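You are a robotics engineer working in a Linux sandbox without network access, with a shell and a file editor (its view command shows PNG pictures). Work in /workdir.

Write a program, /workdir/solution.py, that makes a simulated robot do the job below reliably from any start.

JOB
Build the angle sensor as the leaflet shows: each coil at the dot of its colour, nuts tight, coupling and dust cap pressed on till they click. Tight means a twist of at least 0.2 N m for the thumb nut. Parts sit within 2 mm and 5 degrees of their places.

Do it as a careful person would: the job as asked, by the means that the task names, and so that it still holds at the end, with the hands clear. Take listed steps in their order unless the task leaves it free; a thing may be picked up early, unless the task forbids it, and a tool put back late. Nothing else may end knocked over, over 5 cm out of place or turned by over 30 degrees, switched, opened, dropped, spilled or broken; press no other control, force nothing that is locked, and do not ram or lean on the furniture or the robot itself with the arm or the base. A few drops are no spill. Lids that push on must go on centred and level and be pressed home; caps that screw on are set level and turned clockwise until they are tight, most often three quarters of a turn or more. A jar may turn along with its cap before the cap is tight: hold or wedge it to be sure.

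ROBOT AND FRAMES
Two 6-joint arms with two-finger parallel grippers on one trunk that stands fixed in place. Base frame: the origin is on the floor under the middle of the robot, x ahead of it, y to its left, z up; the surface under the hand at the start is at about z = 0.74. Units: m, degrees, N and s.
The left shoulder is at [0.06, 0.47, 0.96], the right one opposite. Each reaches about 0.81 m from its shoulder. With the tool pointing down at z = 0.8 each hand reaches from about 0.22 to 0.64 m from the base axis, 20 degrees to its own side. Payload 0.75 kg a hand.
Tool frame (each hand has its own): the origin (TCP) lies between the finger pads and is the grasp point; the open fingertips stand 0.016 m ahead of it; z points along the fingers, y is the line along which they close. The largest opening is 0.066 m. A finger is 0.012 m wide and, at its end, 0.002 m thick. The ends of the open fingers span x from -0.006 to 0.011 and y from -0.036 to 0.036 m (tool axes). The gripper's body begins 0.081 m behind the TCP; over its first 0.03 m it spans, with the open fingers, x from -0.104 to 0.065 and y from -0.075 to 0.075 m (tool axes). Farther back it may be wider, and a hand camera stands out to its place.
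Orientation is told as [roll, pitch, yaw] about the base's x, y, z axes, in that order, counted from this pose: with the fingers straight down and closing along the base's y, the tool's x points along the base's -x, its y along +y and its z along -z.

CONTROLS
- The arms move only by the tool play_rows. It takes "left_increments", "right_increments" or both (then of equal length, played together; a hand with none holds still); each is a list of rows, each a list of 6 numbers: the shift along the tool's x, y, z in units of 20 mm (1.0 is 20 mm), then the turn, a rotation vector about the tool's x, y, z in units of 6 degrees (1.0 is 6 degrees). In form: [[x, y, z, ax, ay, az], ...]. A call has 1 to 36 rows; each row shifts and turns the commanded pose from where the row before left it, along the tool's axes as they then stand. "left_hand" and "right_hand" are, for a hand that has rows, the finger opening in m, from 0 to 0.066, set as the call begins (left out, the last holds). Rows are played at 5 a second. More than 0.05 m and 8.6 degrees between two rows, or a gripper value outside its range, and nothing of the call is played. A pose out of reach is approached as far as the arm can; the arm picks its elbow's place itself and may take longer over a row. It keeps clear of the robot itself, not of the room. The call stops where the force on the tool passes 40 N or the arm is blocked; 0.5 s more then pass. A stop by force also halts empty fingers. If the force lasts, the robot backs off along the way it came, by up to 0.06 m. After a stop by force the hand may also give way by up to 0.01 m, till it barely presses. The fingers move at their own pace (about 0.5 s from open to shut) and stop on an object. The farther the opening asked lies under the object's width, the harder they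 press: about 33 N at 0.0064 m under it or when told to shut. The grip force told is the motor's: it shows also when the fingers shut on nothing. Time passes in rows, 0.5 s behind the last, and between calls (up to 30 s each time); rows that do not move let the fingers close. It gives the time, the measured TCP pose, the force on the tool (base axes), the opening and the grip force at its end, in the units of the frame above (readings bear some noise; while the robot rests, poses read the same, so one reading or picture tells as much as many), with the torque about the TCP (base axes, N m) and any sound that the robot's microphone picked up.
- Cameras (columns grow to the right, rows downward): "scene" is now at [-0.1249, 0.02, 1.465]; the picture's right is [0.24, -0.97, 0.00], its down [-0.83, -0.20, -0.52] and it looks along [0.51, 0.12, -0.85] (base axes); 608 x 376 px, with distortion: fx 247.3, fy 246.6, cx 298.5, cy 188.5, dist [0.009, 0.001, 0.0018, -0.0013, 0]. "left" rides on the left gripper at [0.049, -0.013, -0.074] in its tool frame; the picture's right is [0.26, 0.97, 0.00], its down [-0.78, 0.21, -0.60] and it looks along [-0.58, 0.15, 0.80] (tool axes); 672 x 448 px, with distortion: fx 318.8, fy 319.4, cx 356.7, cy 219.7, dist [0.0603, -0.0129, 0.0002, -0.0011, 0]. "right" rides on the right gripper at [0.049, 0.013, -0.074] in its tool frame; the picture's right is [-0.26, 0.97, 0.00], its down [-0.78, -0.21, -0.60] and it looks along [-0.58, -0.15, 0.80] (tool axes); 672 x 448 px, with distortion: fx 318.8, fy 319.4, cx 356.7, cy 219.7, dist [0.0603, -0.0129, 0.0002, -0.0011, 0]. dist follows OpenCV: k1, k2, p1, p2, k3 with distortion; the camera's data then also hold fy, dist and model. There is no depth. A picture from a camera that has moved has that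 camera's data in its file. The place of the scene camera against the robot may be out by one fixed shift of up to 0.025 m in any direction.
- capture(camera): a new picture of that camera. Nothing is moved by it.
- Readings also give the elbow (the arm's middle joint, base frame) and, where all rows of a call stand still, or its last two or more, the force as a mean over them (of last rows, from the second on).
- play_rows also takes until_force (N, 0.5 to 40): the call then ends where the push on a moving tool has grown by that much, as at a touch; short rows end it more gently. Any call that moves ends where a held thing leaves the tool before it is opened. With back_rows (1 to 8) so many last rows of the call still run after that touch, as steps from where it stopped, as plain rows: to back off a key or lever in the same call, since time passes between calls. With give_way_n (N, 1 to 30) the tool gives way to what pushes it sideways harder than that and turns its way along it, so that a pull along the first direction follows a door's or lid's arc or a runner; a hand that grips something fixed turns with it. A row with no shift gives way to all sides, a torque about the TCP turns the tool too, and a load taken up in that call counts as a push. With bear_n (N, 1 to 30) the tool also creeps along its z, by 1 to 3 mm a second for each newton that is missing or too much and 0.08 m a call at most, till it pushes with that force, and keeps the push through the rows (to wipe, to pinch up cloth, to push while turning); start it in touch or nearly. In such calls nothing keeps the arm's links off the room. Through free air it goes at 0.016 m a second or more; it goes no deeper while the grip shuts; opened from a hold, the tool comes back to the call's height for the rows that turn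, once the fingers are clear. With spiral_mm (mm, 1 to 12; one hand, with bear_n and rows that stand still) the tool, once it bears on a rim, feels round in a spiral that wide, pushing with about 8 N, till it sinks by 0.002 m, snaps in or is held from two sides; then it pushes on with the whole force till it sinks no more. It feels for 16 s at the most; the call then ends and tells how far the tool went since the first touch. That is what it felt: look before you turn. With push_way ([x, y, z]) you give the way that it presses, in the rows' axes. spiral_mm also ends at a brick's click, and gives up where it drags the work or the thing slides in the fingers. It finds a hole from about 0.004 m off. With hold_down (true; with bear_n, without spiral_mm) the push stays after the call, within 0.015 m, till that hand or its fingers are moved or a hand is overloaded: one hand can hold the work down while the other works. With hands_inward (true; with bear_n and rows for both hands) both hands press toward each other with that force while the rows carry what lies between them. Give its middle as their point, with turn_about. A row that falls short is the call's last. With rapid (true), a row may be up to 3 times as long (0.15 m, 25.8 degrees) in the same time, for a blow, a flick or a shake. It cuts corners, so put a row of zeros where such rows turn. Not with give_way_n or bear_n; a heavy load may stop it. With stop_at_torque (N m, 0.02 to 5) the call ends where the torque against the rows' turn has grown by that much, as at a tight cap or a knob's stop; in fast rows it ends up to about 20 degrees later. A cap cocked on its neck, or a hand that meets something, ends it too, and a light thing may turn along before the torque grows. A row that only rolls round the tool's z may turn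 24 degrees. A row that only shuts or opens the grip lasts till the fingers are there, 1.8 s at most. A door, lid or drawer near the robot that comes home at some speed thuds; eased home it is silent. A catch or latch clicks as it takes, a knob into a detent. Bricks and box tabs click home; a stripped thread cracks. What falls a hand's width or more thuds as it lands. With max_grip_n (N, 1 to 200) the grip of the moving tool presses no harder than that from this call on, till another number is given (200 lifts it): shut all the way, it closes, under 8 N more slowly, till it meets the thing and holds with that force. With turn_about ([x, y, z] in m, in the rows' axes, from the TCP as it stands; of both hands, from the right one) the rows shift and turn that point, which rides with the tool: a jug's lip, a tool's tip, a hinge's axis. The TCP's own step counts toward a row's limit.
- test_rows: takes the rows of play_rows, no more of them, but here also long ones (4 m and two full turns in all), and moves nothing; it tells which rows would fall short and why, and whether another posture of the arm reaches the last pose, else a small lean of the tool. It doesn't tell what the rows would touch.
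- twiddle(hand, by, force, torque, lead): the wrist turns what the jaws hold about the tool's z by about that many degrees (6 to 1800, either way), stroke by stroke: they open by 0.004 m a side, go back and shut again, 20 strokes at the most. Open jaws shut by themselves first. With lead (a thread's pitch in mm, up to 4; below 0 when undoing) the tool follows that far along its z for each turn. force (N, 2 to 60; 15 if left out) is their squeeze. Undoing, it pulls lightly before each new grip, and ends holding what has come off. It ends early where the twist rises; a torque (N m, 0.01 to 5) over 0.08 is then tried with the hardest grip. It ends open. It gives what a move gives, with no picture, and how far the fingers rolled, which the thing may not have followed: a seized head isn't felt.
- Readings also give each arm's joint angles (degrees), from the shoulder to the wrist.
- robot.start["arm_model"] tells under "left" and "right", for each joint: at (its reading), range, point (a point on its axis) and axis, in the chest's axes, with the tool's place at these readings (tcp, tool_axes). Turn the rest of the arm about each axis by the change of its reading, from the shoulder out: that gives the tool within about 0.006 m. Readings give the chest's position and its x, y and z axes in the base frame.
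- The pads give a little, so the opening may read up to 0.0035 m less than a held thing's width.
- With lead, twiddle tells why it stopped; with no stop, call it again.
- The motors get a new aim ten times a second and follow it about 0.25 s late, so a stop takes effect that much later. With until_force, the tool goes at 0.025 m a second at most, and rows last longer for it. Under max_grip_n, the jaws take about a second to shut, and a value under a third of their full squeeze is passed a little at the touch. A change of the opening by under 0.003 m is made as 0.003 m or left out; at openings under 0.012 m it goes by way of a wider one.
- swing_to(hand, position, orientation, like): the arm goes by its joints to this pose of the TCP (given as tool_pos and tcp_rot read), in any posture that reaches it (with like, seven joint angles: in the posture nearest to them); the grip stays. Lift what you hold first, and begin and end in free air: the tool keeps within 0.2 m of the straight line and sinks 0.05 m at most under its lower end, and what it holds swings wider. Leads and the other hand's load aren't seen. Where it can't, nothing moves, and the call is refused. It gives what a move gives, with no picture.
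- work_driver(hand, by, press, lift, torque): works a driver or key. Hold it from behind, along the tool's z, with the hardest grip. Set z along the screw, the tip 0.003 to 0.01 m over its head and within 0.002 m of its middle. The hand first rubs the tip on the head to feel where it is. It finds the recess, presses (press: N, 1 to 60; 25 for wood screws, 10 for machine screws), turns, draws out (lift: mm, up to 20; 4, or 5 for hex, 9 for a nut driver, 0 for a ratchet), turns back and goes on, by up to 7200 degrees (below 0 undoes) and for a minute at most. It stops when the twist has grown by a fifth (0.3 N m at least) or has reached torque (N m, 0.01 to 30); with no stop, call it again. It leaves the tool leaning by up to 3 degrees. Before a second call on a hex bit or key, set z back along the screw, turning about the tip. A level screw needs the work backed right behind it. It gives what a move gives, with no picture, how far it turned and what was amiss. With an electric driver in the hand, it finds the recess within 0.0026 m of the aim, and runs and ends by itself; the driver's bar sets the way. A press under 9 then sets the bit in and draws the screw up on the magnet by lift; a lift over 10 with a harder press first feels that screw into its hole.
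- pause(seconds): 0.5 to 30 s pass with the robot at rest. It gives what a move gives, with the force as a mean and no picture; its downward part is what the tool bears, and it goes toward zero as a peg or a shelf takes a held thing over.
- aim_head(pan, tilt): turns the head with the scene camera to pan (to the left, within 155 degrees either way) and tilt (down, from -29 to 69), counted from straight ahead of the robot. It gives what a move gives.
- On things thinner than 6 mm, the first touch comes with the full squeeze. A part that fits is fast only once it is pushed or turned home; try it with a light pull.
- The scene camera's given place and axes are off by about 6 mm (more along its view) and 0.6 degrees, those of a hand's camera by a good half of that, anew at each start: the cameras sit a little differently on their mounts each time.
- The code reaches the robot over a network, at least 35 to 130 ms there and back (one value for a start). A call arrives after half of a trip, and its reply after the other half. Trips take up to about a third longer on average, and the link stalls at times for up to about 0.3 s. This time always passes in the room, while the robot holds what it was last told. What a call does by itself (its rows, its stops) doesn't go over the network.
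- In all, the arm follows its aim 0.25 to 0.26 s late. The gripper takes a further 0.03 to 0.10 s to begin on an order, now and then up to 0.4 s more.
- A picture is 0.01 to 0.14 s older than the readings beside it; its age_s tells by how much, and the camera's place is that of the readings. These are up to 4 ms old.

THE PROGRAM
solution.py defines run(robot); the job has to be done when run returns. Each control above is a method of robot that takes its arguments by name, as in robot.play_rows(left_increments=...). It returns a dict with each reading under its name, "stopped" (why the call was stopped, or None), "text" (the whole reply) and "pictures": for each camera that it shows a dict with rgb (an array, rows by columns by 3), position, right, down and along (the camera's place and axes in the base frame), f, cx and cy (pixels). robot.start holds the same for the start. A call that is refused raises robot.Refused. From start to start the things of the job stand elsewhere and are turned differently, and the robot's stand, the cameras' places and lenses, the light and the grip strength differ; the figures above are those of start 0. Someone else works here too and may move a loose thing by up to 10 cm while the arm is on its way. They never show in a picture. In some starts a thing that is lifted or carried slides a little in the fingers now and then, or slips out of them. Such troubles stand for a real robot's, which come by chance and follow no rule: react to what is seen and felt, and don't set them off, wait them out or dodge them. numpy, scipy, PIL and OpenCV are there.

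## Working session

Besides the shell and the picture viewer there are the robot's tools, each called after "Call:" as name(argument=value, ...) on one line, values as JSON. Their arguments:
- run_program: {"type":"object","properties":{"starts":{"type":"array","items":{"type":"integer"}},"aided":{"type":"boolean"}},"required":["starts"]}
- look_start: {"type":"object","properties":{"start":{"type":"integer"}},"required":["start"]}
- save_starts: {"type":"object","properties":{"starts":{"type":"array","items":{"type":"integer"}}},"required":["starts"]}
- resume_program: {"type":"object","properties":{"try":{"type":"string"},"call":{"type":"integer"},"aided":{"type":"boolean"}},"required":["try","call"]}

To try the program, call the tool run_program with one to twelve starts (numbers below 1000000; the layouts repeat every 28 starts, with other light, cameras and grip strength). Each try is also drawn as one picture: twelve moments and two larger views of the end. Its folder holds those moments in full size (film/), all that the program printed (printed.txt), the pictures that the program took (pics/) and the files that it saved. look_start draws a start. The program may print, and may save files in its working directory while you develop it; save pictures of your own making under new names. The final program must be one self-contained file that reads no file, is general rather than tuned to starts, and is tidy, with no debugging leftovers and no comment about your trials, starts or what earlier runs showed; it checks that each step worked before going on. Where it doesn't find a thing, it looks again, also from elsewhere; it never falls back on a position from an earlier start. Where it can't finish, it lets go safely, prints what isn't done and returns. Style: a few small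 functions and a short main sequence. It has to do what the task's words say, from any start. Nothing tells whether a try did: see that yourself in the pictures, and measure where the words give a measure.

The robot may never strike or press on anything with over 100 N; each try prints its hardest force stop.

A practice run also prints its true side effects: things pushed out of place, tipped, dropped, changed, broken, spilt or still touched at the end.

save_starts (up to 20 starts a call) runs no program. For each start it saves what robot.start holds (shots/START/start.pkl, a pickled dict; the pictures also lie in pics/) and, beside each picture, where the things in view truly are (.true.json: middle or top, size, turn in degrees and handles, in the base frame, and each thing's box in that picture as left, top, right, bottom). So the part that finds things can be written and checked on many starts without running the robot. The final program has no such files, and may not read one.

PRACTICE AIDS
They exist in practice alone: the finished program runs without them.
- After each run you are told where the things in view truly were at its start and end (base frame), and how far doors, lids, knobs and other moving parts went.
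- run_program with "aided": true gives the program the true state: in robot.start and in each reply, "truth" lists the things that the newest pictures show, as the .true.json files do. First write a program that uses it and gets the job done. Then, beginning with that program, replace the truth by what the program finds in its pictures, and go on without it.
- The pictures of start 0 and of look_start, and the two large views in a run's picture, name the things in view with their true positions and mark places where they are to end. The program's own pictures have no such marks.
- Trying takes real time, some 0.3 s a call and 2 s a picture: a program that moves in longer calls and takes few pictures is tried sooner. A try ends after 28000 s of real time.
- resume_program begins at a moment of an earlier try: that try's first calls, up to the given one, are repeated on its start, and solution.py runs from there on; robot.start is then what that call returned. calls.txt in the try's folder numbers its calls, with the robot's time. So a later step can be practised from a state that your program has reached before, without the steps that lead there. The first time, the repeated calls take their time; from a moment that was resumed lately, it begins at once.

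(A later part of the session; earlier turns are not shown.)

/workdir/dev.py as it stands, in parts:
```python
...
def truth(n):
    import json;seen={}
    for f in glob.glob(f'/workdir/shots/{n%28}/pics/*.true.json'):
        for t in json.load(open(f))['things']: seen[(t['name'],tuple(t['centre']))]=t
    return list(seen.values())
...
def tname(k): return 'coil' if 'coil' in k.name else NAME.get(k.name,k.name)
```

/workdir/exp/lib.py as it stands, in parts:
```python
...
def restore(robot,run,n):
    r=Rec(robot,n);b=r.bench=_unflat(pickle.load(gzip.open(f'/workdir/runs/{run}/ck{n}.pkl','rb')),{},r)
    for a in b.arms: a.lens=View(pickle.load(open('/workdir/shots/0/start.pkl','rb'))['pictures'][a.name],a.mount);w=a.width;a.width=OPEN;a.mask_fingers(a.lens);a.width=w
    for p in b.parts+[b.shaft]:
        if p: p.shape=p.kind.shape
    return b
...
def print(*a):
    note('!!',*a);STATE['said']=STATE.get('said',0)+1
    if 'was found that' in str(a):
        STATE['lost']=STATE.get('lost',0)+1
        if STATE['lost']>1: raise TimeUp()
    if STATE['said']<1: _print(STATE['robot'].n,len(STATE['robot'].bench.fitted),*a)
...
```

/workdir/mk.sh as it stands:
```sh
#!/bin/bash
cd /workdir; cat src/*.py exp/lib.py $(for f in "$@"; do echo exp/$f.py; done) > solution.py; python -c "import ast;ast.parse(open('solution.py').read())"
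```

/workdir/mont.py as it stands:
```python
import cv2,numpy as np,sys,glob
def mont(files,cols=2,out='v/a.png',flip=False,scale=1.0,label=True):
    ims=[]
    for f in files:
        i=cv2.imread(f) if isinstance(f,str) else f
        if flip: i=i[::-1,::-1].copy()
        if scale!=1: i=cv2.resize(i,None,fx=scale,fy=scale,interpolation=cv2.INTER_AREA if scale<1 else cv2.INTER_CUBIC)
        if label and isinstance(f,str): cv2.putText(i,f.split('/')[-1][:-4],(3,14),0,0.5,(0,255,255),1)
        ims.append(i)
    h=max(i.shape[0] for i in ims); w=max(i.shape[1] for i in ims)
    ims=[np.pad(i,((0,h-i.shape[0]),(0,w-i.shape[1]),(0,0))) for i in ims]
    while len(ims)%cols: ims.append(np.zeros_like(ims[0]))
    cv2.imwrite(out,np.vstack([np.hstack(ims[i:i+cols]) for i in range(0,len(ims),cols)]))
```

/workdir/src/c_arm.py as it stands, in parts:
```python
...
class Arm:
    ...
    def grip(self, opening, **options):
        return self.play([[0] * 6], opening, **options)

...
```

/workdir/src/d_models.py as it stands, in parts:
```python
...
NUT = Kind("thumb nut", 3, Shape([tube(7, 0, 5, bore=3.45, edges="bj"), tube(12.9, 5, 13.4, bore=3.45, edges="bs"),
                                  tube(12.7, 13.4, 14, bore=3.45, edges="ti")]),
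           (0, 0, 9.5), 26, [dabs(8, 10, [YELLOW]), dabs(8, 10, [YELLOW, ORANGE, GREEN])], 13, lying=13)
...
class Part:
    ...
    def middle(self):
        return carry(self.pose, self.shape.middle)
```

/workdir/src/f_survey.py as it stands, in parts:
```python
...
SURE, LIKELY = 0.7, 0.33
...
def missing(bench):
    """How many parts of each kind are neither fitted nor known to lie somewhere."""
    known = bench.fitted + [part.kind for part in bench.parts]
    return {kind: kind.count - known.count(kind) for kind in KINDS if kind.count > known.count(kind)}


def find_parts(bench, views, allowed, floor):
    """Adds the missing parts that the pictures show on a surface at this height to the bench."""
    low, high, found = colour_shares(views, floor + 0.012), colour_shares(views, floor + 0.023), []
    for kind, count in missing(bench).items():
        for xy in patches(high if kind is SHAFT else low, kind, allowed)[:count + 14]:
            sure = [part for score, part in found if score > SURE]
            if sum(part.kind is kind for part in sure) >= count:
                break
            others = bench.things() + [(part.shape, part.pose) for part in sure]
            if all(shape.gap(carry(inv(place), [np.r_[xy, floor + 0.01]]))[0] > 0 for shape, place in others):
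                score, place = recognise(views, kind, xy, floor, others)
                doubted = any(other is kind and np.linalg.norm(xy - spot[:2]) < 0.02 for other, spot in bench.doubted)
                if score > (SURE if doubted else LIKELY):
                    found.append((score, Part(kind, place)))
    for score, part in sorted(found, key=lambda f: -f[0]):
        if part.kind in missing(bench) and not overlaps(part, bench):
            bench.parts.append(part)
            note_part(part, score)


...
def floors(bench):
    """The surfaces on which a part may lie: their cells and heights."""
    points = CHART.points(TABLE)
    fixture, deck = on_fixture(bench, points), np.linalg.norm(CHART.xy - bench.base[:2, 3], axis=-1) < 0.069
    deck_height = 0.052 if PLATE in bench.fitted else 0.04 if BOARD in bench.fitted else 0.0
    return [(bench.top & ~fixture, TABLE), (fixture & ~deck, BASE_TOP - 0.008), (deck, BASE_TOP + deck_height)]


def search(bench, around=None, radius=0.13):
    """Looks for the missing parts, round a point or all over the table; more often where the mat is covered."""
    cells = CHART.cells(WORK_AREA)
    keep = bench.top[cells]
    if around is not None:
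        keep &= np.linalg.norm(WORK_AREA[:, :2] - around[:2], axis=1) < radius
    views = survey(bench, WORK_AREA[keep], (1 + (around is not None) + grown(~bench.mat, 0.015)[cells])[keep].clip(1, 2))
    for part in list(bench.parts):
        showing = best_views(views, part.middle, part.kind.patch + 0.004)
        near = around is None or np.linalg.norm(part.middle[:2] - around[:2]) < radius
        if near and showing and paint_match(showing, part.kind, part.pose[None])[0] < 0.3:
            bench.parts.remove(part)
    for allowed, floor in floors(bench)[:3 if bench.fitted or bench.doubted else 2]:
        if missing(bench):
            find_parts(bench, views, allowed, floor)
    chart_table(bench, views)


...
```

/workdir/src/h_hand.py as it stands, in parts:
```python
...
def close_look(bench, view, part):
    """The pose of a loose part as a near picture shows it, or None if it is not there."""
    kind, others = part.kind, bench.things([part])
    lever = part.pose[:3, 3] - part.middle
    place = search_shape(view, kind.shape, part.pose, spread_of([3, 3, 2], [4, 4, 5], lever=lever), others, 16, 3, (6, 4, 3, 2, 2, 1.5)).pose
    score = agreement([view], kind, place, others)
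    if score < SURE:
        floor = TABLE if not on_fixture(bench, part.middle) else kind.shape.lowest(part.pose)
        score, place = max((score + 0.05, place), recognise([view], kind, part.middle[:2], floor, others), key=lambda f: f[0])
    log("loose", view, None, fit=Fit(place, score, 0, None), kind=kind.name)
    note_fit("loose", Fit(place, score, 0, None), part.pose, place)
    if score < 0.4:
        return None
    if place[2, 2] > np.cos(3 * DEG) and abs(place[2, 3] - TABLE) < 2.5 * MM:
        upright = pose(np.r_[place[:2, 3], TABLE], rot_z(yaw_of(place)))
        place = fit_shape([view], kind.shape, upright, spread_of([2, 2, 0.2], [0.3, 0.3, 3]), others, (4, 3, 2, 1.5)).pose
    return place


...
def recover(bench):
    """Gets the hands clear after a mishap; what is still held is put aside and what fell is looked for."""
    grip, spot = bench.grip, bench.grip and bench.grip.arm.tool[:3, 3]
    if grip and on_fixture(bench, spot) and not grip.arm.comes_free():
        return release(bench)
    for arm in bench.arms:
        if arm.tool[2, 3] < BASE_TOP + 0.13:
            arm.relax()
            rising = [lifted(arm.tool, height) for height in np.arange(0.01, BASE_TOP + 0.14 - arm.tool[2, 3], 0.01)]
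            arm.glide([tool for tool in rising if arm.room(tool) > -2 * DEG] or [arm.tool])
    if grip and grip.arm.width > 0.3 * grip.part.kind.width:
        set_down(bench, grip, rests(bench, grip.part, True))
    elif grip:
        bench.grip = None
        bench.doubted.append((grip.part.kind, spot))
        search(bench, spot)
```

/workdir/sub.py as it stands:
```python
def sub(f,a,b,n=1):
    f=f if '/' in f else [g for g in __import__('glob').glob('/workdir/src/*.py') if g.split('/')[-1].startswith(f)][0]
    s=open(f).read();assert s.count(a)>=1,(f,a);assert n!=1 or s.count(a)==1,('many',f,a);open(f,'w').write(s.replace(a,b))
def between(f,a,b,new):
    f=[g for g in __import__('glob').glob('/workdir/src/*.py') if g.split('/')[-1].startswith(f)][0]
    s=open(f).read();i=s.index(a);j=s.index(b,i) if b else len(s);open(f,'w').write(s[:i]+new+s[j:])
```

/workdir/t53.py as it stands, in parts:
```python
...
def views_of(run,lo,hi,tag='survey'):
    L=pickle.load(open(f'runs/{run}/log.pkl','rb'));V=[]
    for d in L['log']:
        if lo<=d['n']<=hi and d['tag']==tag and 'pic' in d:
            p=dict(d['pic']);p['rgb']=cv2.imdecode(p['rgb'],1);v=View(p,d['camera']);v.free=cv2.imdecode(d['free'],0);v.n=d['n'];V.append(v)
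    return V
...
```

```bash
cd /workdir && cat > ed.py <<'EOF'
from sub import *
sub('f','''                doubted = any(other is kind and np.linalg.norm(xy - spot[:2]) < 0.02 for other, spot in bench.doubted)
                if score > (SURE if doubted else LIKELY):
''','''                if score < SURE:
                    score -= 0.12 * sum(other is kind and np.linalg.norm(xy - spot[:2]) < 0.02 for other, spot in bench.doubted)
                if score > LIKELY:
''')
sub('f','floors(bench)[:3 if bench.fitted or bench.doubted else 2]','floors(bench)[:2 if bench.bare is None else 3]')
sub('h','''        bench.doubted.append((grip.part.kind, spot))
''','')
EOF
python ed.py; cat exp/lib.py; cat dev.py; ls runs | tail -32
```

```text
import pickle, time, sys
DEBUG=[];CALLS=[];LINES=[];STATE=dict(robot=None,t0=time.process_time(),real=time.time());LIMIT=135
class TimeUp(BaseException): pass
def log(tag,view,arm,**k):
    if not any(d.get('id')==id(view) and d['n']==STATE['robot'].n for d in DEBUG[-3:]):
        k['pic']=dict(rgb=cv2.imencode('.jpg',view.rgb,[cv2.IMWRITE_JPEG_QUALITY,98,cv2.IMWRITE_JPEG_SAMPLING_FACTOR,cv2.IMWRITE_JPEG_SAMPLING_FACTOR_444])[1],f=view.matrix[0,0],fy=view.matrix[1,1],cx=view.matrix[0,2],cy=view.matrix[1,2],dist=view.dist)
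        k['free']=cv2.imencode('.png',view.free)[1]
    if k.get('fit') is not None: k['fit']=tuple(k['fit'])
    b=STATE['robot'].bench
    DEBUG.append(dict(k,tag=tag,id=id(view),n=STATE['robot'].n,camera=view.camera,read=getattr(view,'read_joints',None),h=arm and arm.name,w=arm and arm.width,fitted=len(b.fitted)))
def dump(bench,name='log.pkl'):
    pickle.dump(dict(calls=CALLS,log=DEBUG,base=bench.base,arms={a.name:dict(offsets=a.offsets,mount=a.mount,nominal=a.nominal_mount) for a in bench.arms}),open(name,'wb'))
def note(*a):
    r=STATE['robot']
    line=' '.join(str(np.round(x,1).tolist() if isinstance(x,np.ndarray) else round(float(x),2) if isinstance(x,float) else x) for x in a).replace(', ',',')
    open('notes.txt','a').write('%d %s\n'%(r.n if r else 0,line))
UNITS=np.array([MM,MM,MM,DEG,DEG,DEG])
def note_trace():
    import traceback
    if not isinstance(sys.exc_info()[1],Mishap): note('!! TRACE',traceback.format_exc())
def note_fit(tag,fit,a,b): note(tag,float(fit.score),fit.count,step_between(a,b)/UNITS)
def note_part(part,score): note('found',part.kind.name,float(score),part.middle/MM,int(np.arccos(np.clip(part.pose[2,2],-1,1))/DEG))
def note_peck(f,count,got,gate): note(' peck',count,np.r_[got[:2]@f.sight[:2],got[:2]@np.cross(UP,f.sight)[:2]]/MM,round(got[2]/DEG,1),'dz',round((f.height()-gate)/MM,1))
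def last_truth():
    t=[c['reply'].get('truth') for c in CALLS[-2:] if c['reply'].get('truth')]
    return t[-1] if t else []
TNAME={'circuit board':'round circuit board','bearing':'ball bearing','coupling':'shaft coupling'}
def true_of(bench,part,base):
    T=last_truth();h=[t for t in T if 'housing' in t['name']];name='coil' if 'coil' in part.kind.name else TNAME.get(part.kind.name,part.kind.name)
    if h: STATE['housing']=np.array(h[0]['centre'])-[0,0,.025]
    STATE['housing']=np.array([.02+round((bench.base[0,3]-.02)/.05)*.05,round(bench.base[1,3]/.05)*.05,BASE_TOP])
    mine=part.middle-base[:3,3];c=[(np.array(t['centre'])-STATE['housing']-mine,t) for t in T if t['name']==name]
    return min(c,key=lambda c:np.linalg.norm(c[0])) if c else None
def note_truth(bench,grip,base):
    c=true_of(bench,grip.part,base)
    if c: note('  true-mine',c[0]/MM,'tilt',c[1].get('tilt'),round(float(np.arccos(min(1,abs(grip.part.pose[2,2])))/DEG),1))
def note_seated(bench,part,seated,free,home):
    c=true_of(bench,Part(part.kind,home),bench.base)
    note('SEATED?',float(seated.score),seated.count,step_between(home,seated.pose)/UNITS,'free',float(free.score),free.count,step_between(home,free.pose)/UNITS,'true',c and c[0]/MM,c and c[1].get('tilt'))
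def note_stroke(f,done,stopped):
    r=CALLS[-1]['reply'];note(' stroke',round(done/DEG),f.miss()[0]/MM,'tq',round(float(f.arm.twist),2),nut_truth(f))
class Rec:
    def __init__(s,robot,n=0): s.robot,s.start,s.Refused,s.n,s.bench,s.clock=robot,robot.start,robot.Refused,n,None,0;STATE['robot']=s
    def __getattr__(s,name):
        def call(**k):
            if time.time()-STATE['real']>LIMIT*60: raise TimeUp()
            r=getattr(s.robot,name)(**k);s.n+=1;s.clock=r.get('clock') or s.clock
            CALLS.append(dict(n=s.n,name=name,args={a:b for a,b in k.items() if 'increments' not in a},reply={a:b for a,b in r.items() if a not in('pictures','text')},
                arms={a.name:dict(command=a.command,goal=a.goal-a.offsets,way=a.way.copy(),rows=len(k[a.name+'_increments'])) for a in (s.bench.arms if s.bench else []) if a.name+'_increments' in k}))
            for t in r.get('truth') or []:
                if 'housing' in t['name']: STATE['housing']=np.array(t['centre'])-[0,0,.025]
            return r
        return call
def _flat(o,memo):
    if isinstance(o,Rec): return ('@robot',)
    if isinstance(o,Kind): return ('@kind',o.name)
    if isinstance(o,View): return None
    if isinstance(o,dict): return {k:_flat(v,memo) for k,v in o.items() if k!='pictures'}
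    if isinstance(o,tuple) and hasattr(o,'_fields'): return ('@nt',type(o).__name__,[_flat(v,memo) for v in o])
    if isinstance(o,(list,tuple)): return type(o)(_flat(v,memo) for v in o)
    if type(o).__name__ in globals() and type(o) is globals()[type(o).__name__] and hasattr(o,'__dict__') and type(o).__module__==Part.__module__:
        if id(o) in memo: return ('@ref',id(o))
        memo[id(o)]=1;return ('@obj',type(o).__name__,id(o),_flat(o.__dict__,memo))
    return o
def _unflat(o,memo,robot):
    if isinstance(o,tuple) and o and isinstance(o[0],str) and o[0][:1]=='@':
        if o[0]=='@robot': return robot
        if o[0]=='@kind': return {k.name:k for k in KINDS}[o[1]]
        if o[0]=='@nt': return globals()[o[1]](*[_unflat(v,memo,robot) for v in o[2]])
        if o[0]=='@ref': return memo[o[1]]
        c=globals()[o[1]];x=memo[o[2]]=c.__new__(c);x.__dict__.update(_unflat(o[3],memo,robot));return x
    if isinstance(o,dict): return {k:_unflat(v,memo,robot) for k,v in o.items()}
    if isinstance(o,(list,tuple)): return type(o)(_unflat(v,memo,robot) for v in o)
    return o
import gzip
def checkpoint(bench):
    r=bench.robot;pickle.dump(_flat(bench,{}),gzip.open(f'ck{r.n}.pkl','wb',1))
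def restore(robot,run,n):
    r=Rec(robot,n);b=r.bench=_unflat(pickle.load(gzip.open(f'/workdir/runs/{run}/ck{n}.pkl','rb')),{},r)
    for a in b.arms: a.lens=View(pickle.load(open('/workdir/shots/0/start.pkl','rb'))['pictures'][a.name],a.mount);w=a.width;a.width=OPEN;a.mask_fingers(a.lens);a.width=w
    for p in b.parts+[b.shaft]:
        if p: p.shape=p.kind.shape
    return b
def recorded(robot):
    r=Rec(robot);r.bench=Bench(r);return r.bench
_print=print
def print(*a):
    note('!!',*a);STATE['said']=STATE.get('said',0)+1
    if 'was found that' in str(a):
        STATE['lost']=STATE.get('lost',0)+1
        if STATE['lost']>1: raise TimeUp()
    if STATE['said']<1: _print(STATE['robot'].n,len(STATE['robot'].bench.fitted),*a)
def build(bench,upto=99):
    try:
        for k,seat in enumerate(seats(bench)[:upto]):
            if k<len(bench.fitted): continue
            checkpoint(bench);note('=====',k,seat.kind.name,'t',round(bench.robot.clock),'cpu',round(time.process_time()-STATE['t0']),'rss',rss())
            if not persist(bench,install,seat): _print('FAILED',k,seat.kind.name);break
        checkpoint(bench)
        persist(bench,clear_hands,tries=3)
    except TimeUp: _print('TIME UP')
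    finally: dump(bench);_print('fitted',len(bench.fitted),'cpu',round(time.process_time()-STATE['t0']),'rss',rss())
def nut_truth(f):
    c=carry(f.bench.base,f.seat.pose[:3,3]);T=[t for t in last_truth() if 'nut' in t['name'] and np.linalg.norm(np.array(t['centre'])-c)<.025]
    return (T[0]['centre'][2],T[0]['yaw'],T[0]['tilt']) if T else ''
def rss():
import pickle,sys,glob,time
for _f in sorted(glob.glob('/workdir/src/*.py')): exec(compile(open(_f).read(),_f,'exec'))
from mont import mont
np.set_printoptions(precision=2,suppress=True,linewidth=200)
def campose(p):
    U,_,V=np.linalg.svd(np.stack([p['right'],p['down'],p['along']],1)); return pose(p['position'],U@V)
def darkmask(v):
    d=(v.smooth.max(2)<62).astype(np.uint8); d=cv2.morphologyEx(d,cv2.MORPH_OPEN,np.ones((5,5)))
    n,lab=cv2.connectedComponents(d); m=np.isin(lab,[l for l in set(lab[330,[5,100,570,666]])|set(lab[440,[60,150,560,620]]) if l])
    v.free&=1-cv2.dilate(m.astype(np.uint8),np.ones((7,7)))
def draw(v,items,s=2,crop=None,others=()):
    im=cv2.resize(v.rgb[...,::-1],None,fx=s,fy=s,interpolation=cv2.INTER_CUBIC)
    allp=[]
    for sh,T in items:
        e=visible_edges(v,sh,T,[o for o in list(items)+list(others) if o[1] is not T])
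        allp.append(e.pixels)
        for p in e.pixels: cv2.circle(im,tuple(np.rint(((p+.5)*s-.5)*16).astype(int)),14,(255,0,255),-1,cv2.LINE_AA,4)
    if crop:
        P=np.vstack(allp); c=(P.min(0)+P.max(0))/2*s if len(P) else np.array([300,200])*s
        im=cv2.getRectSubPix(im,(crop,crop) if np.isscalar(crop) else crop,tuple(map(float,np.rint(c))))
    return im
def refine(fn,G,obs,free,spread=None,reaches=(4,3,2,1.5,1.5),gs=2.0,shared=False):
    """obs: list of [view,pose,others]; refines the geometry G[free] with each pose free (prior: spread)."""
    G=dict(G);n=len(free);prior=np.linalg.inv(spread_of(20,10) if spread is None else spread);G0=dict(G);P0=[o[1].copy() for o in obs]
    for reach in reaches:
        S=fn(G);D=[]
        for k in free:
            g=dict(G);g[k]+=1e-4;D.append(fn(g))
        rows=[]
        for o in obs:
            v,T=o[:2];e=visible_edges(v,S,T,o[2] if len(o)>2 else ())
            off,w=find_edges(v,e,reach);eye=carry(inv(T),v.camera[:3,3]);J=edge_gains(v,e,T[:3,3])
            p0=S.outline(eye)[0];Jg=[]
            for d in D:
                p1=d.outline(eye)[0]
                Jg.append((((p1-p0)[e.index]@T[:3,:3].T)*J[:,:3]).sum(1)/1e-4 if len(p1)==len(p0) else 0*off)
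            rows.append((np.c_[np.array(Jg).T,J],off,w))
        x=np.zeros((len(obs),n+6))
        for it in range(3):
            H=np.eye(n)/gs**2;b=np.array([G0[k]-G[k] for k in free])/gs**2;st=[]
            for (J,off,w),xi,o,p0 in zip(rows,x,obs,P0):
                t=w/(1+((off-J@xi)/(0.45*reach))**2)**2;A=J.T@(t[:,None]*J);c=J.T@(t*off);A[n:,n:]+=prior;c[n:]-=prior@step_between(p0,o[1])
                K=np.linalg.inv(A[n:,n:]);H+=A[:n,:n]-A[:n,n:]@K@A[n:,:n];b+=c[:n]-A[:n,n:]@K@c[n:];st.append((K,A,c))
            g=np.linalg.solve(H,b)
            x=np.array([np.r_[g,K@(c[n:]-A[n:,:n]@g)] for K,A,c in st])
        for k,d in zip(free,g): G[k]+=d
        for o,xi in zip(obs,x): o[1]=nudged(o[1],xi[n:])
    sd=np.sqrt(np.diag(np.linalg.inv(H)))
    print(', '.join('%s=%.2f'%(k,G[k])+('(%.1f)'%s if s>0.1 else '') for k,s in zip(free,sd)))
    return G
class FakeRobot:
    def __init__(s,n): s.start=pickle.load(open(f'/workdir/shots/{n}/start.pkl','rb'))
def load(folder,name='log.pkl'):
    D=pickle.load(open(f'{folder}/{name}','rb'))
    for d in D['log']:
        if 'pic' in d:
            d['pic']['rgb']=cv2.imdecode(d['pic']['rgb'],1)
    return D
def mkview(d,D=None):
    v=View(d['pic'],d['camera']);v.free=cv2.imdecode(d['free'],0) if d['free'][1]==80 and d['free'][2]==78 else np.unpackbits(d['free'])[:v.free.size].reshape(v.free.shape)
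    if D is not None and d.get('read') is not None:
        a=D['arms'][d['h']];v.camera=tool_pose(SIDES[d['h']],d['read']+a['offsets'])@a['mount']
    return v
def truth(n):
    import json;seen={}
    for f in glob.glob(f'/workdir/shots/{n%28}/pics/*.true.json'):
        for t in json.load(open(f))['things']: seen[(t['name'],tuple(t['centre']))]=t
    return list(seen.values())
def remask(v,d,D):
    a=Arm.__new__(Arm);a.width=d['w'];a.mount=D['arms'][d['h']]['mount'];v.free[:]=0;v.free[3:-3,3:-3]=1;a.mask_fingers(v);return v
def surveys(n,run='010'):
    D=load(f'runs/{run}_start{n}');return D,[remask(mkview(d,D),d,D) for d in D['log'] if d['tag']=='survey']
def crop_up(v,p,size_mm,out=260,im=None,s=1):
    """crop round point p, turned so that world up is up"""
    c=v.pixels(np.array(p));u=v.pixels(np.array(p)+[0,0,.01])-c;k=out/(size_mm*MM*319/np.linalg.norm(v.camera[:3,3]-p))
    M=cv2.getRotationMatrix2D(tuple(map(float,(c+.5)*s-.5)),np.degrees(np.arctan2(u[0],-u[1])),k/s);M[:,2]+=out/2-((c+.5)*s-.5)
    return cv2.warpAffine((255*(v.rgb[...,::-1]/255.)**.75).astype(np.uint8) if im is None else im,M,(out,out),flags=cv2.INTER_CUBIC)
def bench_of(folder):
    D=load(folder);n=int(folder.split('start')[1]);b=Bench(FakeRobot(0));b.base=D['base']
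    for a in b.arms: a.offsets,a.mount=D['arms'][a.name]['offsets'],D['arms'][a.name]['mount']
    V=[remask(mkview(d,D),d,D) for d in D['log'] if d['tag']=='survey']
    d=[d for d in D['log'] if d['tag']=='scene'][0];head=mkview(d);head.camera=shifted(head.camera,(b.base[:3,3]-d['found'][0][:3,3])*('calls' not in D))
    b.relief=np.maximum(PLATFORM_TOP,skyline(b,head.colours(CHART.points(TABLE))!=MAT,.17))
    T={(t['name'],tuple(t['centre'])):t for c in D.get('calls',[]) for t in c['reply'].get('truth',[])}
    return b,V,head,(list(T.values()) or truth(n)),D
SETS=[f'runs/010_start{n}' for n in(0,3,6,15,21,22)]+[f'runs/035_start{n}' for n in(29,30,37,42,51,54,55)]
NAME={'circuit board':'round circuit board','bearing':'ball bearing','coupling':'shaft coupling'}
def tname(k): return 'coil' if 'coil' in k.name else NAME.get(k.name,k.name)
050_start3
050_start4
050_start5
050_start6
050_start7
050_start8
050_start9
051_start1
052_start7
053_start10
053_start11
053_start12
053_start13
053_start14
053_start16
053_start26
053_start27
053_start35
053_start43
054_start16
055_start35
056_start4
057_start56
057_start73
057_start74
057_start75
057_start76
057_start77
057_start78
057_start79
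057_start80
057_start81
```

```bash
cd /workdir && cat > t69.py <<'EOF'
from t53 import *
import dev,os,re
S=[]
dev.note_part=lambda p,s:S.append((p,s))
for d in sorted(glob.glob('runs/05[037]_*')):
    run=os.path.basename(d);cks=sorted(int(re.findall(r'ck(\d+)',f)[0]) for f in glob.glob(d+'/ck*.pkl'))
    if not cks: continue
    b=restore(R,run,cks[0]);old=b.parts;b.parts=[];V=views_of(run,0,cks[0]);S.clear()
    for allowed,floor in floors(b)[:2]:
        if missing(b): find_parts(b,V,allowed,floor)
    T=truth(int(run.split('start')[1]))
    bad=[(p.kind.name,round(float(s),2)) for p,s in S if min([np.linalg.norm(np.array(t['centre'])[:2]-p.middle[:2]) for t in T if t['name']==tname(p.kind)]+[9])>.012]
    print(run,len(b.parts),{k.name:v for k,v in missing(b).items()},'bad',bad,'nuts',[round(float(s),2) for p,s in S if p.kind is NUT],'min',min((round(float(s),2),p.kind.name) for p,s in S),flush=True)
EOF
time python t69.py
```

```text
050_start1 19 {} bad [('coupling', 0.95), ('dust cap', 0.9), ('thumb nut', 0.55)] nuts [0.79, 0.78, 0.55] min (0.55, 'thumb nut')Traceback (most recent call last):
  File "/workdir/t69.py", line 8, in <module>
    b=restore(R,run,cks[0]);old=b.parts;b.parts=[];V=views_of(run,0,cks[0]);S.clear()
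                                                     ~~~~~~~~^^^^^^^^^^^^^^
  File "/workdir/t53.py", line 7, in views_of
    L=pickle.load(open(f'runs/{run}/log.pkl','rb'));V=[]
                  ~~~~^^^^^^^^^^^^^^^^^^^^^^^^^^^^
FileNotFoundError: [Errno 2] No such file or directory: 'runs/050_start15/log.pkl'

real	0m11.237s
user	0m11.318s
sys	0m0.136s
```

```bash
cd /workdir && sed -i "s/    if not cks: continue/    if not cks or not os.path.exists(d+'\/log.pkl'): continue/; s/    T=truth(int(run.split('start')\[1\]))/    T=truth(int(run.split('start')[1]))+[t for c in pickle.load(open(d+'\/log.pkl','rb'))['calls'][:cks[0]] for t in c['reply'].get('truth',[])]/" t69.py && time python t69.py; df -h /workdir | tail -1; du -sh runs
```

```text
050_start1 19 {} bad [('coupling', 0.95), ('dust cap', 0.9), ('thumb nut', 0.55)] nuts [0.79, 0.78, 0.55] min (0.55, 'thumb nut')
050_start2 19 {} bad [('coupling', 0.93), ('dust cap', 0.8), ('thumb nut', 0.76)] nuts [0.82, 0.8, 0.76] min (0.41, 'red coil')
050_start3 19 {} bad [('coupling', 0.9), ('dust cap', 0.86), ('thumb nut', 0.81)] nuts [0.82, 0.82, 0.81] min (0.65, 'end plate')
050_start5 19 {} bad [('coupling', 0.91), ('dust cap', 0.85), ('thumb nut', 0.77)] nuts [0.8, 0.78, 0.77] min (0.68, 'end plate')
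050_start6 19 {} bad [('coupling', 0.96), ('thumb nut', 0.84), ('dust cap', 0.71)] nuts [0.84, 0.82, 0.82] min (0.59, 'magnet shaft')
050_start8 19 {} bad [('coupling', 0.91), ('thumb nut', 0.83), ('dust cap', 0.83)] nuts [0.83, 0.74, 0.74] min (0.62, 'red coil')
050_start9 19 {} bad [('coupling', 0.93), ('dust cap', 0.87)] nuts [0.83, 0.81, 0.74] min (0.58, 'magnet shaft')
053_start10 19 {} bad [('coupling', 0.95), ('dust cap', 0.88), ('thumb nut', 0.73)] nuts [0.81, 0.8, 0.73] min (0.71, 'end plate')
053_start11 19 {} bad [('coupling', 0.92), ('dust cap', 0.86), ('thumb nut', 0.69)] nuts [0.84, 0.72, 0.69] min (0.69, 'red coil')
053_start12 19 {} bad [('coupling', 0.95), ('dust cap', 0.91), ('thumb nut', 0.81)] nuts [0.86, 0.81, 0.8] min (0.72, 'blue coil')
053_start13 19 {} bad [('coupling', 0.93), ('dust cap', 0.88), ('thumb nut', 0.74)] nuts [0.84, 0.8, 0.74] min (0.71, 'blue coil')
053_start14 19 {} bad [('coupling', 0.93), ('dust cap', 0.8), ('thumb nut', 0.79)] nuts [0.79, 0.79, 0.61] min (0.57, 'blue coil')
053_start16 19 {} bad [('coupling', 0.96), ('dust cap', 0.89), ('thumb nut', 0.84), ('spacer', 0.44)] nuts [0.84, 0.81, 0.6] min (0.44, 'spacer')
053_start26 19 {} bad [('coupling', 0.93), ('thumb nut', 0.79), ('dust cap', 0.75), ('yellow coil', 0.75)] nuts [0.81, 0.79, 0.78] min (0.36, 'blue coil')
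053_start27 19 {} bad [('coupling', 0.87), ('dust cap', 0.8), ('thumb nut', 0.78)] nuts [0.83, 0.8, 0.78] min (0.76, 'end plate')
053_start35 19 {} bad [('coupling', 0.93), ('dust cap', 0.88), ('thumb nut', 0.78)] nuts [0.81, 0.8, 0.78] min (0.56, 'blue coil')
053_start43 19 {} bad [('coupling', 0.9), ('dust cap', 0.83), ('thumb nut', 0.82)] nuts [0.85, 0.82, 0.78] min (0.43, 'spacer')
057_start56 19 {} bad [('coupling', 0.88), ('dust cap', 0.84), ('thumb nut', 0.8)] nuts [0.85, 0.8, 0.78] min (0.64, 'bearing')
057_start73 19 {} bad [('dust cap', 0.87), ('coupling', 0.85), ('thumb nut', 0.81)] nuts [0.82, 0.81, 0.79] min (0.64, 'red coil')
057_start74 19 {} bad [('coupling', 0.93), ('dust cap', 0.89), ('thumb nut', 0.81)] nuts [0.88, 0.81, 0.77] min (0.75, 'blue coil')
057_start75 19 {} bad [('coupling', 0.92), ('thumb nut', 0.77), ('dust cap', 0.49)] nuts [0.83, 0.8, 0.77] min (0.49, 'dust cap')
057_start76 19 {} bad [('coupling', 0.89), ('thumb nut', 0.89), ('dust cap', 0.88), ('spacer', 0.87), ('magnet shaft', 0.86), ('spacer', 0.82), ('yellow coil', 0.73), ('blue coil', 0.71), ('red coil', 0.71), ('blue coil', 0.71), ('yellow coil', 0.69)] nuts [0.89, 0.87, 0.74] min (0.69, 'yellow coil')
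057_start77 19 {} bad [('coupling', 0.93), ('dust cap', 0.92), ('thumb nut', 0.81), ('end plate', 0.75)] nuts [0.83, 0.81, 0.76] min (0.7, 'spacer')
057_start78 19 {} bad [('coupling', 0.93), ('dust cap', 0.79), ('thumb nut', 0.77)] nuts [0.77, 0.76, 0.72] min (0.58, 'blue coil')
057_start79 19 {} bad [('coupling', 0.92), ('dust cap', 0.89), ('thumb nut', 0.74)] nuts [0.79, 0.74, 0.66] min (0.55, 'spacer')
057_start80 19 {} bad [('dust cap', 0.8), ('thumb nut', 0.75), ('coupling', 0.75)] nuts [0.75, 0.68, 0.6] min (0.5, 'magnet shaft')
057_start81 19 {} bad [('coupling', 0.92), ('dust cap', 0.81), ('thumb nut', 0.76)] nuts [0.81, 0.81, 0.76] min (0.72, 'bearing')
/dev/vda        252G  4.8G   77G   6% /
3.3G	runs
real	3m15.319s
user	3m15.070s
sys	0m0.564s
```

```bash
cd /workdir && rm -rf src_old5 && cp -r src src_old5 && ./mk.sh full && free -m
```

```text
               total        used        free      shared  buff/cache   available
Mem:            3984         366        2872          13         980        3618
Swap:              0           0           0
```

Call:
run_program(starts=[102,105,109,85,88,91,99,100,110,86], aided=true)

```text
start 102: the program ran to its end; ended at 1235 s after 798 calls; force stops 0; side effects: none; picture: runs/058_start102/film.png
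truly, at the start (base frame, m): coil middle [0.453, 0.312, 0.753], turned -48.0 degrees; coil middle [0.308, 0.457, 0.753], turned 79.0 degrees; coil middle [0.29, 0.23, 0.753], turned -114.0 degrees; coil middle [0.493, 0.258, 0.753], turned -91.0 degrees; coil middle [0.365, 0.252, 0.759], turned -88.0 degrees; coil middle [0.409, 0.392, 0.756], turned 73.0 degrees; ball bearing middle [0.599, 0.16, 0.745], turned -88.0 degrees; ball bearing middle [0.478, 0.194, 0.745], turned -12.0 degrees; magnet shaft middle [0.329, 0.171, 0.779], turned -114.0 degrees; spacer middle [0.605, 0.387, 0.759], turned -5.0 degrees; spacer middle [0.624, -0.02, 0.759], turned -109.0 degrees; spacer middle [0.568, -0.114, 0.759], turned 109.0 degrees; round circuit board middle [0.358, -0.335, 0.759], turned -79.0 degrees; end plate middle [0.59, -0.314, 0.751], turned 106.0 degrees; thumb nut middle [0.279, 0.083, 0.747], turned 106.0 degrees; thumb nut middle [0.329, 0.11, 0.747], turned 22.0 degrees
truly, at the end (base frame, m): ball bearing middle [0.469, 0.05, 0.82], turned -91.0 degrees; spacer middle [0.439, -0.002, 0.779], turned 127.0 degrees; round circuit board middle [0.47, 0.05, 0.811], turned -90.0 degrees; end plate middle [0.47, 0.05, 0.81], turned -90.0 degrees; thumb nut middle [0.53, 0.05, 0.818], turned 46.0 degrees; thumb nut middle [0.44, 0.102, 0.818], turned -125.0 degrees; thumb nut middle [0.44, -0.002, 0.818], turned 106.0 degrees; shaft coupling middle [0.469, 0.051, 0.838], turned 13.0 degrees; dust cap middle [0.425, 0.05, 0.821], turned -134.0 degrees
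fitted 19 cpu 76 rss [355, 270]

start 105: the program ran to its end; ended at 1333 s after 779 calls; force stops 0; side effects: none; picture: runs/058_start105/film.png
truly, at the start (base frame, m): coil middle [0.331, 0.346, 0.759], turned -87.0 degrees; coil middle [0.257, 0.515, 0.753], turned 6.0 degrees; coil middle [0.25, 0.227, 0.753], turned -42.0 degrees; coil middle [0.323, 0.296, 0.759], turned 39.0 degrees; coil middle [0.263, 0.385, 0.759], turned 8.0 degrees; coil middle [0.445, 0.298, 0.753], turned -18.0 degrees; ball bearing middle [0.475, 0.504, 0.745], turned -5.0 degrees; ball bearing middle [0.432, -0.216, 0.745], turned 177.0 degrees; magnet shaft middle [0.534, 0.48, 0.779], turned 2.0 degrees; spacer middle [0.522, 0.324, 0.765], turned -18.0 degrees; spacer middle [0.329, 0.229, 0.746], turned 171.0 degrees; spacer middle [0.402, 0.329, 0.746], turned 90.0 degrees; round circuit board middle [0.337, -0.295, 0.759], turned 161.0 degrees; end plate middle [0.609, -0.19, 0.751], turned 31.0 degrees; thumb nut middle [0.251, 0.144, 0.747], turned 58.0 degrees; thumb nut middle [0.282, 0.06, 0.747], turned -94.0 degrees
truly, at the end (base frame, m): ball bearing middle [0.42, 0.1, 0.821], turned -55.0 degrees; round circuit board middle [0.42, 0.1, 0.811], turned -90.0 degrees; end plate middle [0.42, 0.1, 0.81], turned -90.0 degrees; thumb nut middle [0.39, 0.048, 0.818], turned -164.0 degrees; thumb nut middle [0.48, 0.1, 0.818], turned -65.0 degrees; thumb nut middle [0.39, 0.152, 0.818], turned 0.0 degrees; shaft coupling middle [0.42, 0.1, 0.838], turned 135.0 degrees; dust cap middle [0.375, 0.1, 0.821], turned 169.0 degrees
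fitted 19 cpu 86 rss [367, 275]

start 109: the program ran to its end; ended at 1174 s after 733 calls; force stops 0; side effects: none; picture: runs/058_start109/film.png
truly, at the start (base frame, m): coil middle [0.322, 0.316, 0.759], turned -57.0 degrees; coil middle [0.264, 0.345, 0.759], turned -177.0 degrees; coil middle [0.237, 0.174, 0.753], turned -106.0 degrees; coil middle [0.305, 0.238, 0.759], turned -97.0 degrees; coil middle [0.263, 0.3, 0.759], turned -79.0 degrees; coil middle [0.325, 0.434, 0.753], turned 80.0 degrees; ball bearing middle [0.569, 0.019, 0.745], turned 145.0 degrees; ball bearing middle [0.265, -0.117, 0.745], turned -87.0 degrees; magnet shaft middle [0.397, 0.347, 0.779], turned 108.0 degrees; spacer middle [0.602, 0.285, 0.759], turned -61.0 degrees; spacer middle [0.582, 0.246, 0.759], turned 31.0 degrees; spacer middle [0.436, 0.219, 0.759], turned -76.0 degrees; round circuit board middle [0.317, -0.216, 0.763], turned -49.0 degrees; end plate middle [0.515, -0.163, 0.751], turned 0.0 degrees; thumb nut middle [0.236, 0.089, 0.747], turned -126.0 degrees; thumb nut middle [0.298, 0.079, 0.747], turned 166.0 degrees
truly, at the end (base frame, m): ball bearing middle [0.42, 0.05, 0.82], turned 122.0 degrees; round circuit board middle [0.42, 0.05, 0.811], turned -90.0 degrees; end plate middle [0.42, 0.05, 0.81], turned -90.0 degrees; thumb nut middle [0.39, 0.102, 0.818], turned -70.0 degrees; thumb nut middle [0.48, 0.05, 0.818], turned -77.0 degrees; thumb nut middle [0.39, -0.002, 0.818], turned 116.0 degrees; shaft coupling middle [0.42, 0.05, 0.838], turned 132.0 degrees; dust cap middle [0.375, 0.05, 0.821], turned 163.0 degrees
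fitted 19 cpu 86 rss [357, 274]

start 85: the program ran to its end; ended at 1253 s after 795 calls; force stops 0; side effects: none; picture: runs/058_start85/film.png
truly, at the start (base frame, m): coil middle [0.369, 0.243, 0.759], turned -94.0 degrees; coil middle [0.464, 0.355, 0.753], turned 166.0 degrees; coil middle [0.313, 0.199, 0.759], turned -102.0 degrees; coil middle [0.474, 0.163, 0.753], turned 158.0 degrees; coil middle [0.312, 0.278, 0.759], turned 95.0 degrees; coil middle [0.296, 0.423, 0.753], turned 149.0 degrees; ball bearing middle [0.224, 0.002, 0.745], turned 36.0 degrees; ball bearing middle [0.456, -0.387, 0.745], turned 57.0 degrees; magnet shaft middle [0.437, 0.312, 0.759], turned 94.0 degrees; spacer middle [0.397, 0.156, 0.759], turned 80.0 degrees; spacer middle [0.545, 0.126, 0.759], turned 67.0 degrees; spacer middle [0.629, 0.275, 0.759], turned 45.0 degrees; round circuit board middle [0.325, -0.333, 0.763], turned -150.0 degrees; end plate middle [0.517, -0.258, 0.751], turned -91.0 degrees; thumb nut middle [0.295, 0.107, 0.747], turned -100.0 degrees; thumb nut middle [0.292, 0.004, 0.747], turned -148.0 degrees
truly, at the end (base frame, m): ball bearing middle [0.42, 0.0, 0.82], turned -78.0 degrees; magnet shaft middle [0.42, 0.0, 0.8], turned 42.0 degrees; spacer middle [0.39, 0.052, 0.779], turned 57.0 degrees; spacer middle [0.39, -0.052, 0.779], turned 5.0 degrees; round circuit board middle [0.42, 0.0, 0.811], turned -90.0 degrees; end plate middle [0.42, 0.0, 0.81], turned -90.0 degrees; thumb nut middle [0.39, 0.052, 0.818], turned -104.0 degrees; thumb nut middle [0.48, 0.0, 0.818], turned -26.0 degrees; thumb nut middle [0.39, -0.052, 0.818], turned 142.0 degrees; shaft coupling middle [0.42, 0.0, 0.838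], turned 158.0 degrees; dust cap middle [0.375, 0.0, 0.821], turned 74.0 degrees
fitted 19 cpu 108 rss [345, 223]

start 88: the program ran to its end; ended at 1268 s after 792 calls; force stops 0; side effects: none; picture: runs/058_start88/film.png
truly, at the start (base frame, m): coil middle [0.422, 0.423, 0.759], turned -98.0 degrees; coil middle [0.328, 0.5, 0.753], turned 78.0 degrees; coil middle [0.336, 0.347, 0.753], turned -52.0 degrees; coil middle [0.418, 0.361, 0.759], turned -141.0 degrees; coil middle [0.367, 0.423, 0.759], turned 33.0 degrees; coil middle [0.47, 0.378, 0.759], turned 36.0 degrees; ball bearing middle [0.624, 0.499, 0.745], turned 130.0 degrees; ball bearing middle [0.652, 0.113, 0.745], turned -70.0 degrees; magnet shaft middle [0.39, 0.223, 0.779], turned 5.0 degrees; spacer middle [0.567, 0.299, 0.759], turned 131.0 degrees; spacer middle [0.506, 0.329, 0.759], turned -74.0 degrees; spacer middle [0.637, 0.214, 0.759], turned 2.0 degrees; round circuit board middle [0.411, -0.239, 0.759], turned 172.0 degrees; end plate middle [0.614, -0.248, 0.751], turned -164.0 degrees; thumb nut middle [0.324, 0.271, 0.747], turned -33.0 degrees; thumb nut middle [0.331, 0.213, 0.747], turned 4.0 degrees
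truly, at the end (base frame, m): ball bearing middle [0.52, 0.15, 0.82], turned 151.0 degrees; spacer middle [0.49, 0.098, 0.779], turned 134.0 degrees; round circuit board middle [0.52, 0.15, 0.811], turned -90.0 degrees; end plate middle [0.52, 0.15, 0.81], turned -90.0 degrees; thumb nut middle [0.58, 0.15, 0.818], turned -130.0 degrees; thumb nut middle [0.49, 0.098, 0.818], turned -56.0 degrees; thumb nut middle [0.49, 0.202, 0.818], turned 108.0 degrees; shaft coupling middle [0.52, 0.15, 0.838], turned 15.0 degrees; dust cap middle [0.475, 0.15, 0.821], turned -51.0 degrees
fitted 19 cpu 82 rss [326, 244]

start 91: the program ran to its end; ended at 1471 s after 922 calls; force stops 0; side effects: none; picture: runs/058_start91/film.png
truly, at the start (base frame, m): coil middle [0.466, 0.195, 0.759], turned -116.0 degrees; coil middle [0.477, 0.382, 0.753], turned 130.0 degrees; coil middle [0.353, 0.127, 0.756], turned 117.0 degrees; coil middle [0.421, 0.18, 0.759], turned -90.0 degrees; coil middle [0.415, 0.245, 0.759], turned -59.0 degrees; coil middle [0.577, 0.315, 0.753], turned 133.0 degrees; ball bearing middle [0.541, 0.115, 0.745], turned 173.0 degrees; ball bearing middle [0.648, -0.053, 0.745], turned 66.0 degrees; magnet shaft middle [0.319, 0.247, 0.779], turned -87.0 degrees; spacer middle [0.508, 0.305, 0.759], turned 34.0 degrees; spacer middle [0.579, 0.274, 0.759], turned -105.0 degrees; spacer middle [0.641, 0.043, 0.759], turned 84.0 degrees; round circuit board middle [0.455, -0.439, 0.759], turned 48.0 degrees; end plate middle [0.655, -0.306, 0.751], turned -89.0 degrees; thumb nut middle [0.397, 0.074, 0.747], turned 7.0 degrees; thumb nut middle [0.395, -0.015, 0.747], turned 80.0 degrees
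truly, at the end (base frame, m): ball bearing middle [0.519, -0.05, 0.82], turned 118.0 degrees; magnet shaft middle [0.519, -0.05, 0.8], turned 3.0 degrees; spacer middle [0.49, 0.002, 0.779], turned -87.0 degrees; spacer middle [0.49, -0.102, 0.779], turned 55.0 degrees; round circuit board middle [0.519, -0.05, 0.811], turned -90.0 degrees; end plate middle [0.519, -0.05, 0.81], turned -90.0 degrees; thumb nut middle [0.58, -0.05, 0.818], turned 103.0 degrees; thumb nut middle [0.49, 0.002, 0.818], turned -96.0 degrees; thumb nut middle [0.49, -0.102, 0.818], turned -61.0 degrees; shaft coupling middle [0.519, -0.051, 0.838], turned -146.0 degrees; dust cap middle [0.474, -0.05, 0.821], turned 160.0 degrees
fitted 19 cpu 91 rss [332, 228]

start 99: the program ran to its end; ended at 1233 s after 777 calls; force stops 1, the hardest at 40 N; side effects: none; picture: runs/058_start99/film.png
truly, at the start (base frame, m): coil middle [0.446, 0.438, 0.752], turned 98.0 degrees; coil middle [0.329, 0.531, 0.753], turned -27.0 degrees; coil middle [0.291, 0.393, 0.753], turned -104.0 degrees; coil middle [0.339, 0.25, 0.753], turned -98.0 degrees; coil middle [0.316, 0.467, 0.759], turned 65.0 degrees; coil middle [0.426, 0.533, 0.753], turned -112.0 degrees; ball bearing middle [0.626, 0.075, 0.745], turned 127.0 degrees; ball bearing middle [0.377, -0.235, 0.745], turned 115.0 degrees; magnet shaft middle [0.524, 0.338, 0.779], turned -75.0 degrees; spacer middle [0.396, 0.286, 0.746], turned -170.0 degrees; spacer middle [0.459, 0.48, 0.759], turned -123.0 degrees; spacer middle [0.373, 0.111, 0.759], turned 62.0 degrees; round circuit board middle [0.372, -0.164, 0.763], turned 99.0 degrees; end plate middle [0.545, -0.198, 0.751], turned -175.0 degrees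; thumb nut middle [0.288, 0.275, 0.747], turned -91.0 degrees; thumb nut middle [0.292, 0.124, 0.747], turned -143.0 degrees
truly, at the end (base frame, m): ball bearing middle [0.47, 0.15, 0.821], turned -83.0 degrees; round circuit board middle [0.47, 0.151, 0.811], turned -90.0 degrees; end plate middle [0.47, 0.15, 0.81], turned -90.0 degrees; thumb nut middle [0.44, 0.202, 0.818], turned 27.0 degrees; thumb nut middle [0.44, 0.098, 0.818], turned 157.0 degrees; thumb nut middle [0.53, 0.15, 0.818], turned -112.0 degrees; shaft coupling middle [0.47, 0.15, 0.838], turned -104.0 degrees; dust cap middle [0.425, 0.151, 0.821], turned 31.0 degrees; angle sensor housing middle [0.47, 0.15, 0.785], turned -90.0 degrees
fitted 19 cpu 87 rss [330, 239]

start 100: the program ran to its end; ended at 1308 s after 829 calls; force stops 1, the hardest at 46 N; side effects: none; picture: runs/058_start100/film.png
truly, at the start (base frame, m): coil middle [0.552, 0.205, 0.753], turned -176.0 degrees; coil middle [0.334, 0.35, 0.753], turned 31.0 degrees; coil middle [0.358, 0.143, 0.753], turned -49.0 degrees; coil middle [0.47, 0.252, 0.759], turned 81.0 degrees; coil middle [0.354, 0.248, 0.757], turned 18.0 degrees; coil middle [0.441, 0.323, 0.759], turned -105.0 degrees; ball bearing middle [0.482, 0.435, 0.745], turned 114.0 degrees; ball bearing middle [0.654, 0.06, 0.745], turned -59.0 degrees; magnet shaft middle [0.579, 0.386, 0.779], turned 24.0 degrees; spacer middle [0.653, 0.117, 0.759], turned 89.0 degrees; spacer middle [0.725, 0.306, 0.759], turned -64.0 degrees; spacer middle [0.555, 0.249, 0.759], turned 150.0 degrees; round circuit board middle [0.491, -0.377, 0.753], turned 71.0 degrees; end plate middle [0.685, -0.289, 0.751], turned -174.0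 degrees; thumb nut middle [0.346, 0.069, 0.747], turned -81.0 degrees; thumb nut middle [0.407, 0.07, 0.747], turned -177.0 degrees
truly, at the end (base frame, m): ball bearing middle [0.519, 0.05, 0.82], turned 90.0 degrees; round circuit board middle [0.52, 0.05, 0.811], turned -90.0 degrees; end plate middle [0.52, 0.05, 0.81], turned -90.0 degrees; thumb nut middle [0.49, -0.002, 0.818], turned 39.0 degrees; thumb nut middle [0.58, 0.05, 0.818], turned -79.0 degrees; thumb nut middle [0.49, 0.102, 0.818], turned 2.0 degrees; shaft coupling middle [0.519, 0.049, 0.838], turned -108.0 degrees; dust cap middle [0.475, 0.05, 0.821], turned 79.0 degrees
fitted 19 cpu 73 rss [335, 261]

start 110: the program ran to its end; ended at 1249 s after 775 calls; force stops 0; side effects: none; picture: runs/058_start110/film.png
truly, at the start (base frame, m): coil middle [0.393, 0.43, 0.759], turned 97.0 degrees; coil middle [0.44, 0.523, 0.753], turned -130.0 degrees; coil middle [0.357, 0.303, 0.756], turned 54.0 degrees; coil middle [0.433, 0.297, 0.756], turned -22.0 degrees; coil middle [0.346, 0.416, 0.753], turned -14.0 degrees; coil middle [0.582, 0.505, 0.753], turned 25.0 degrees; ball bearing middle [0.696, 0.267, 0.745], turned 179.0 degrees; ball bearing middle [0.656, 0.159, 0.745], turned -27.0 degrees; magnet shaft middle [0.486, 0.365, 0.779], turned 51.0 degrees; spacer middle [0.691, 0.384, 0.759], turned 101.0 degrees; spacer middle [0.543, 0.295, 0.759], turned 169.0 degrees; spacer middle [0.645, 0.525, 0.759], turned 44.0 degrees; round circuit board middle [0.434, -0.14, 0.763], turned -175.0 degrees; end plate middle [0.627, -0.081, 0.751], turned -88.0 degrees; thumb nut middle [0.395, 0.201, 0.747], turned -138.0 degrees; thumb nut middle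 [0.392, 0.151, 0.747], turned -163.0 degrees
truly, at the end (base frame, m): coil middle [0.485, 0.13, 0.773], turned 142.0 degrees; ball bearing middle [0.52, 0.15, 0.82], turned 172.0 degrees; spacer middle [0.49, 0.098, 0.779], turned -1.0 degrees; round circuit board middle [0.52, 0.15, 0.811], turned -90.0 degrees; end plate middle [0.52, 0.15, 0.81], turned -90.0 degrees; thumb nut middle [0.49, 0.098, 0.818], turned -140.0 degrees; thumb nut middle [0.49, 0.202, 0.818], turned -28.0 degrees; thumb nut middle [0.58, 0.15, 0.818], turned -2.0 degrees; shaft coupling middle [0.519, 0.151, 0.838], turned -24.0 degrees; dust cap middle [0.475, 0.15, 0.821], turned -78.0 degrees
fitted 19 cpu 102 rss [328, 265]

start 86: the program ran to its end; ended at 1409 s after 857 calls; force stops 0; side effects: none; picture: runs/058_start86/film.png
truly, at the start (base frame, m): coil middle [0.45, 0.333, 0.752], turned -90.0 degrees; coil middle [0.496, 0.448, 0.753], turned -54.0 degrees; coil middle [0.34, 0.238, 0.759], turned -90.0 degrees; coil middle [0.377, 0.244, 0.759], turned -71.0 degrees; coil middle [0.314, 0.31, 0.759], turned 28.0 degrees; coil middle [0.493, 0.399, 0.753], turned -61.0 degrees; ball bearing middle [0.604, 0.064, 0.745], turned 75.0 degrees; ball bearing middle [0.6, -0.012, 0.745], turned 75.0 degrees; magnet shaft middle [0.721, 0.37, 0.779], turned 130.0 degrees; spacer middle [0.58, 0.374, 0.759], turned -53.0 degrees; spacer middle [0.58, -0.128, 0.759], turned 119.0 degrees; spacer middle [0.518, -0.095, 0.759], turned -29.0 degrees; round circuit board middle [0.332, -0.315, 0.76], turned 32.0 degrees; end plate middle [0.55, -0.262, 0.751], turned -169.0 degrees; thumb nut middle [0.344, 0.107, 0.747], turned -111.0 degrees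; thumb nut middle [0.34, 0.028, 0.747], turned 175.0 degrees
truly, at the end (base frame, m): ball bearing middle [0.47, 0.05, 0.821], turned 60.0 degrees; spacer middle [0.44, -0.002, 0.779], turned -6.0 degrees; round circuit board middle [0.47, 0.05, 0.811], turned -90.0 degrees; end plate middle [0.47, 0.05, 0.81], turned -90.0 degrees; thumb nut middle [0.44, 0.102, 0.818], turned 12.0 degrees; thumb nut middle [0.44, -0.002, 0.818], turned -46.0 degrees; thumb nut middle [0.53, 0.05, 0.818], turned 7.0 degrees; shaft coupling middle [0.47, 0.05, 0.838], turned -150.0 degrees; dust cap middle [0.425, 0.05, 0.821], turned 135.0 degrees
fitted 19 cpu 93 rss [326, 263]
```

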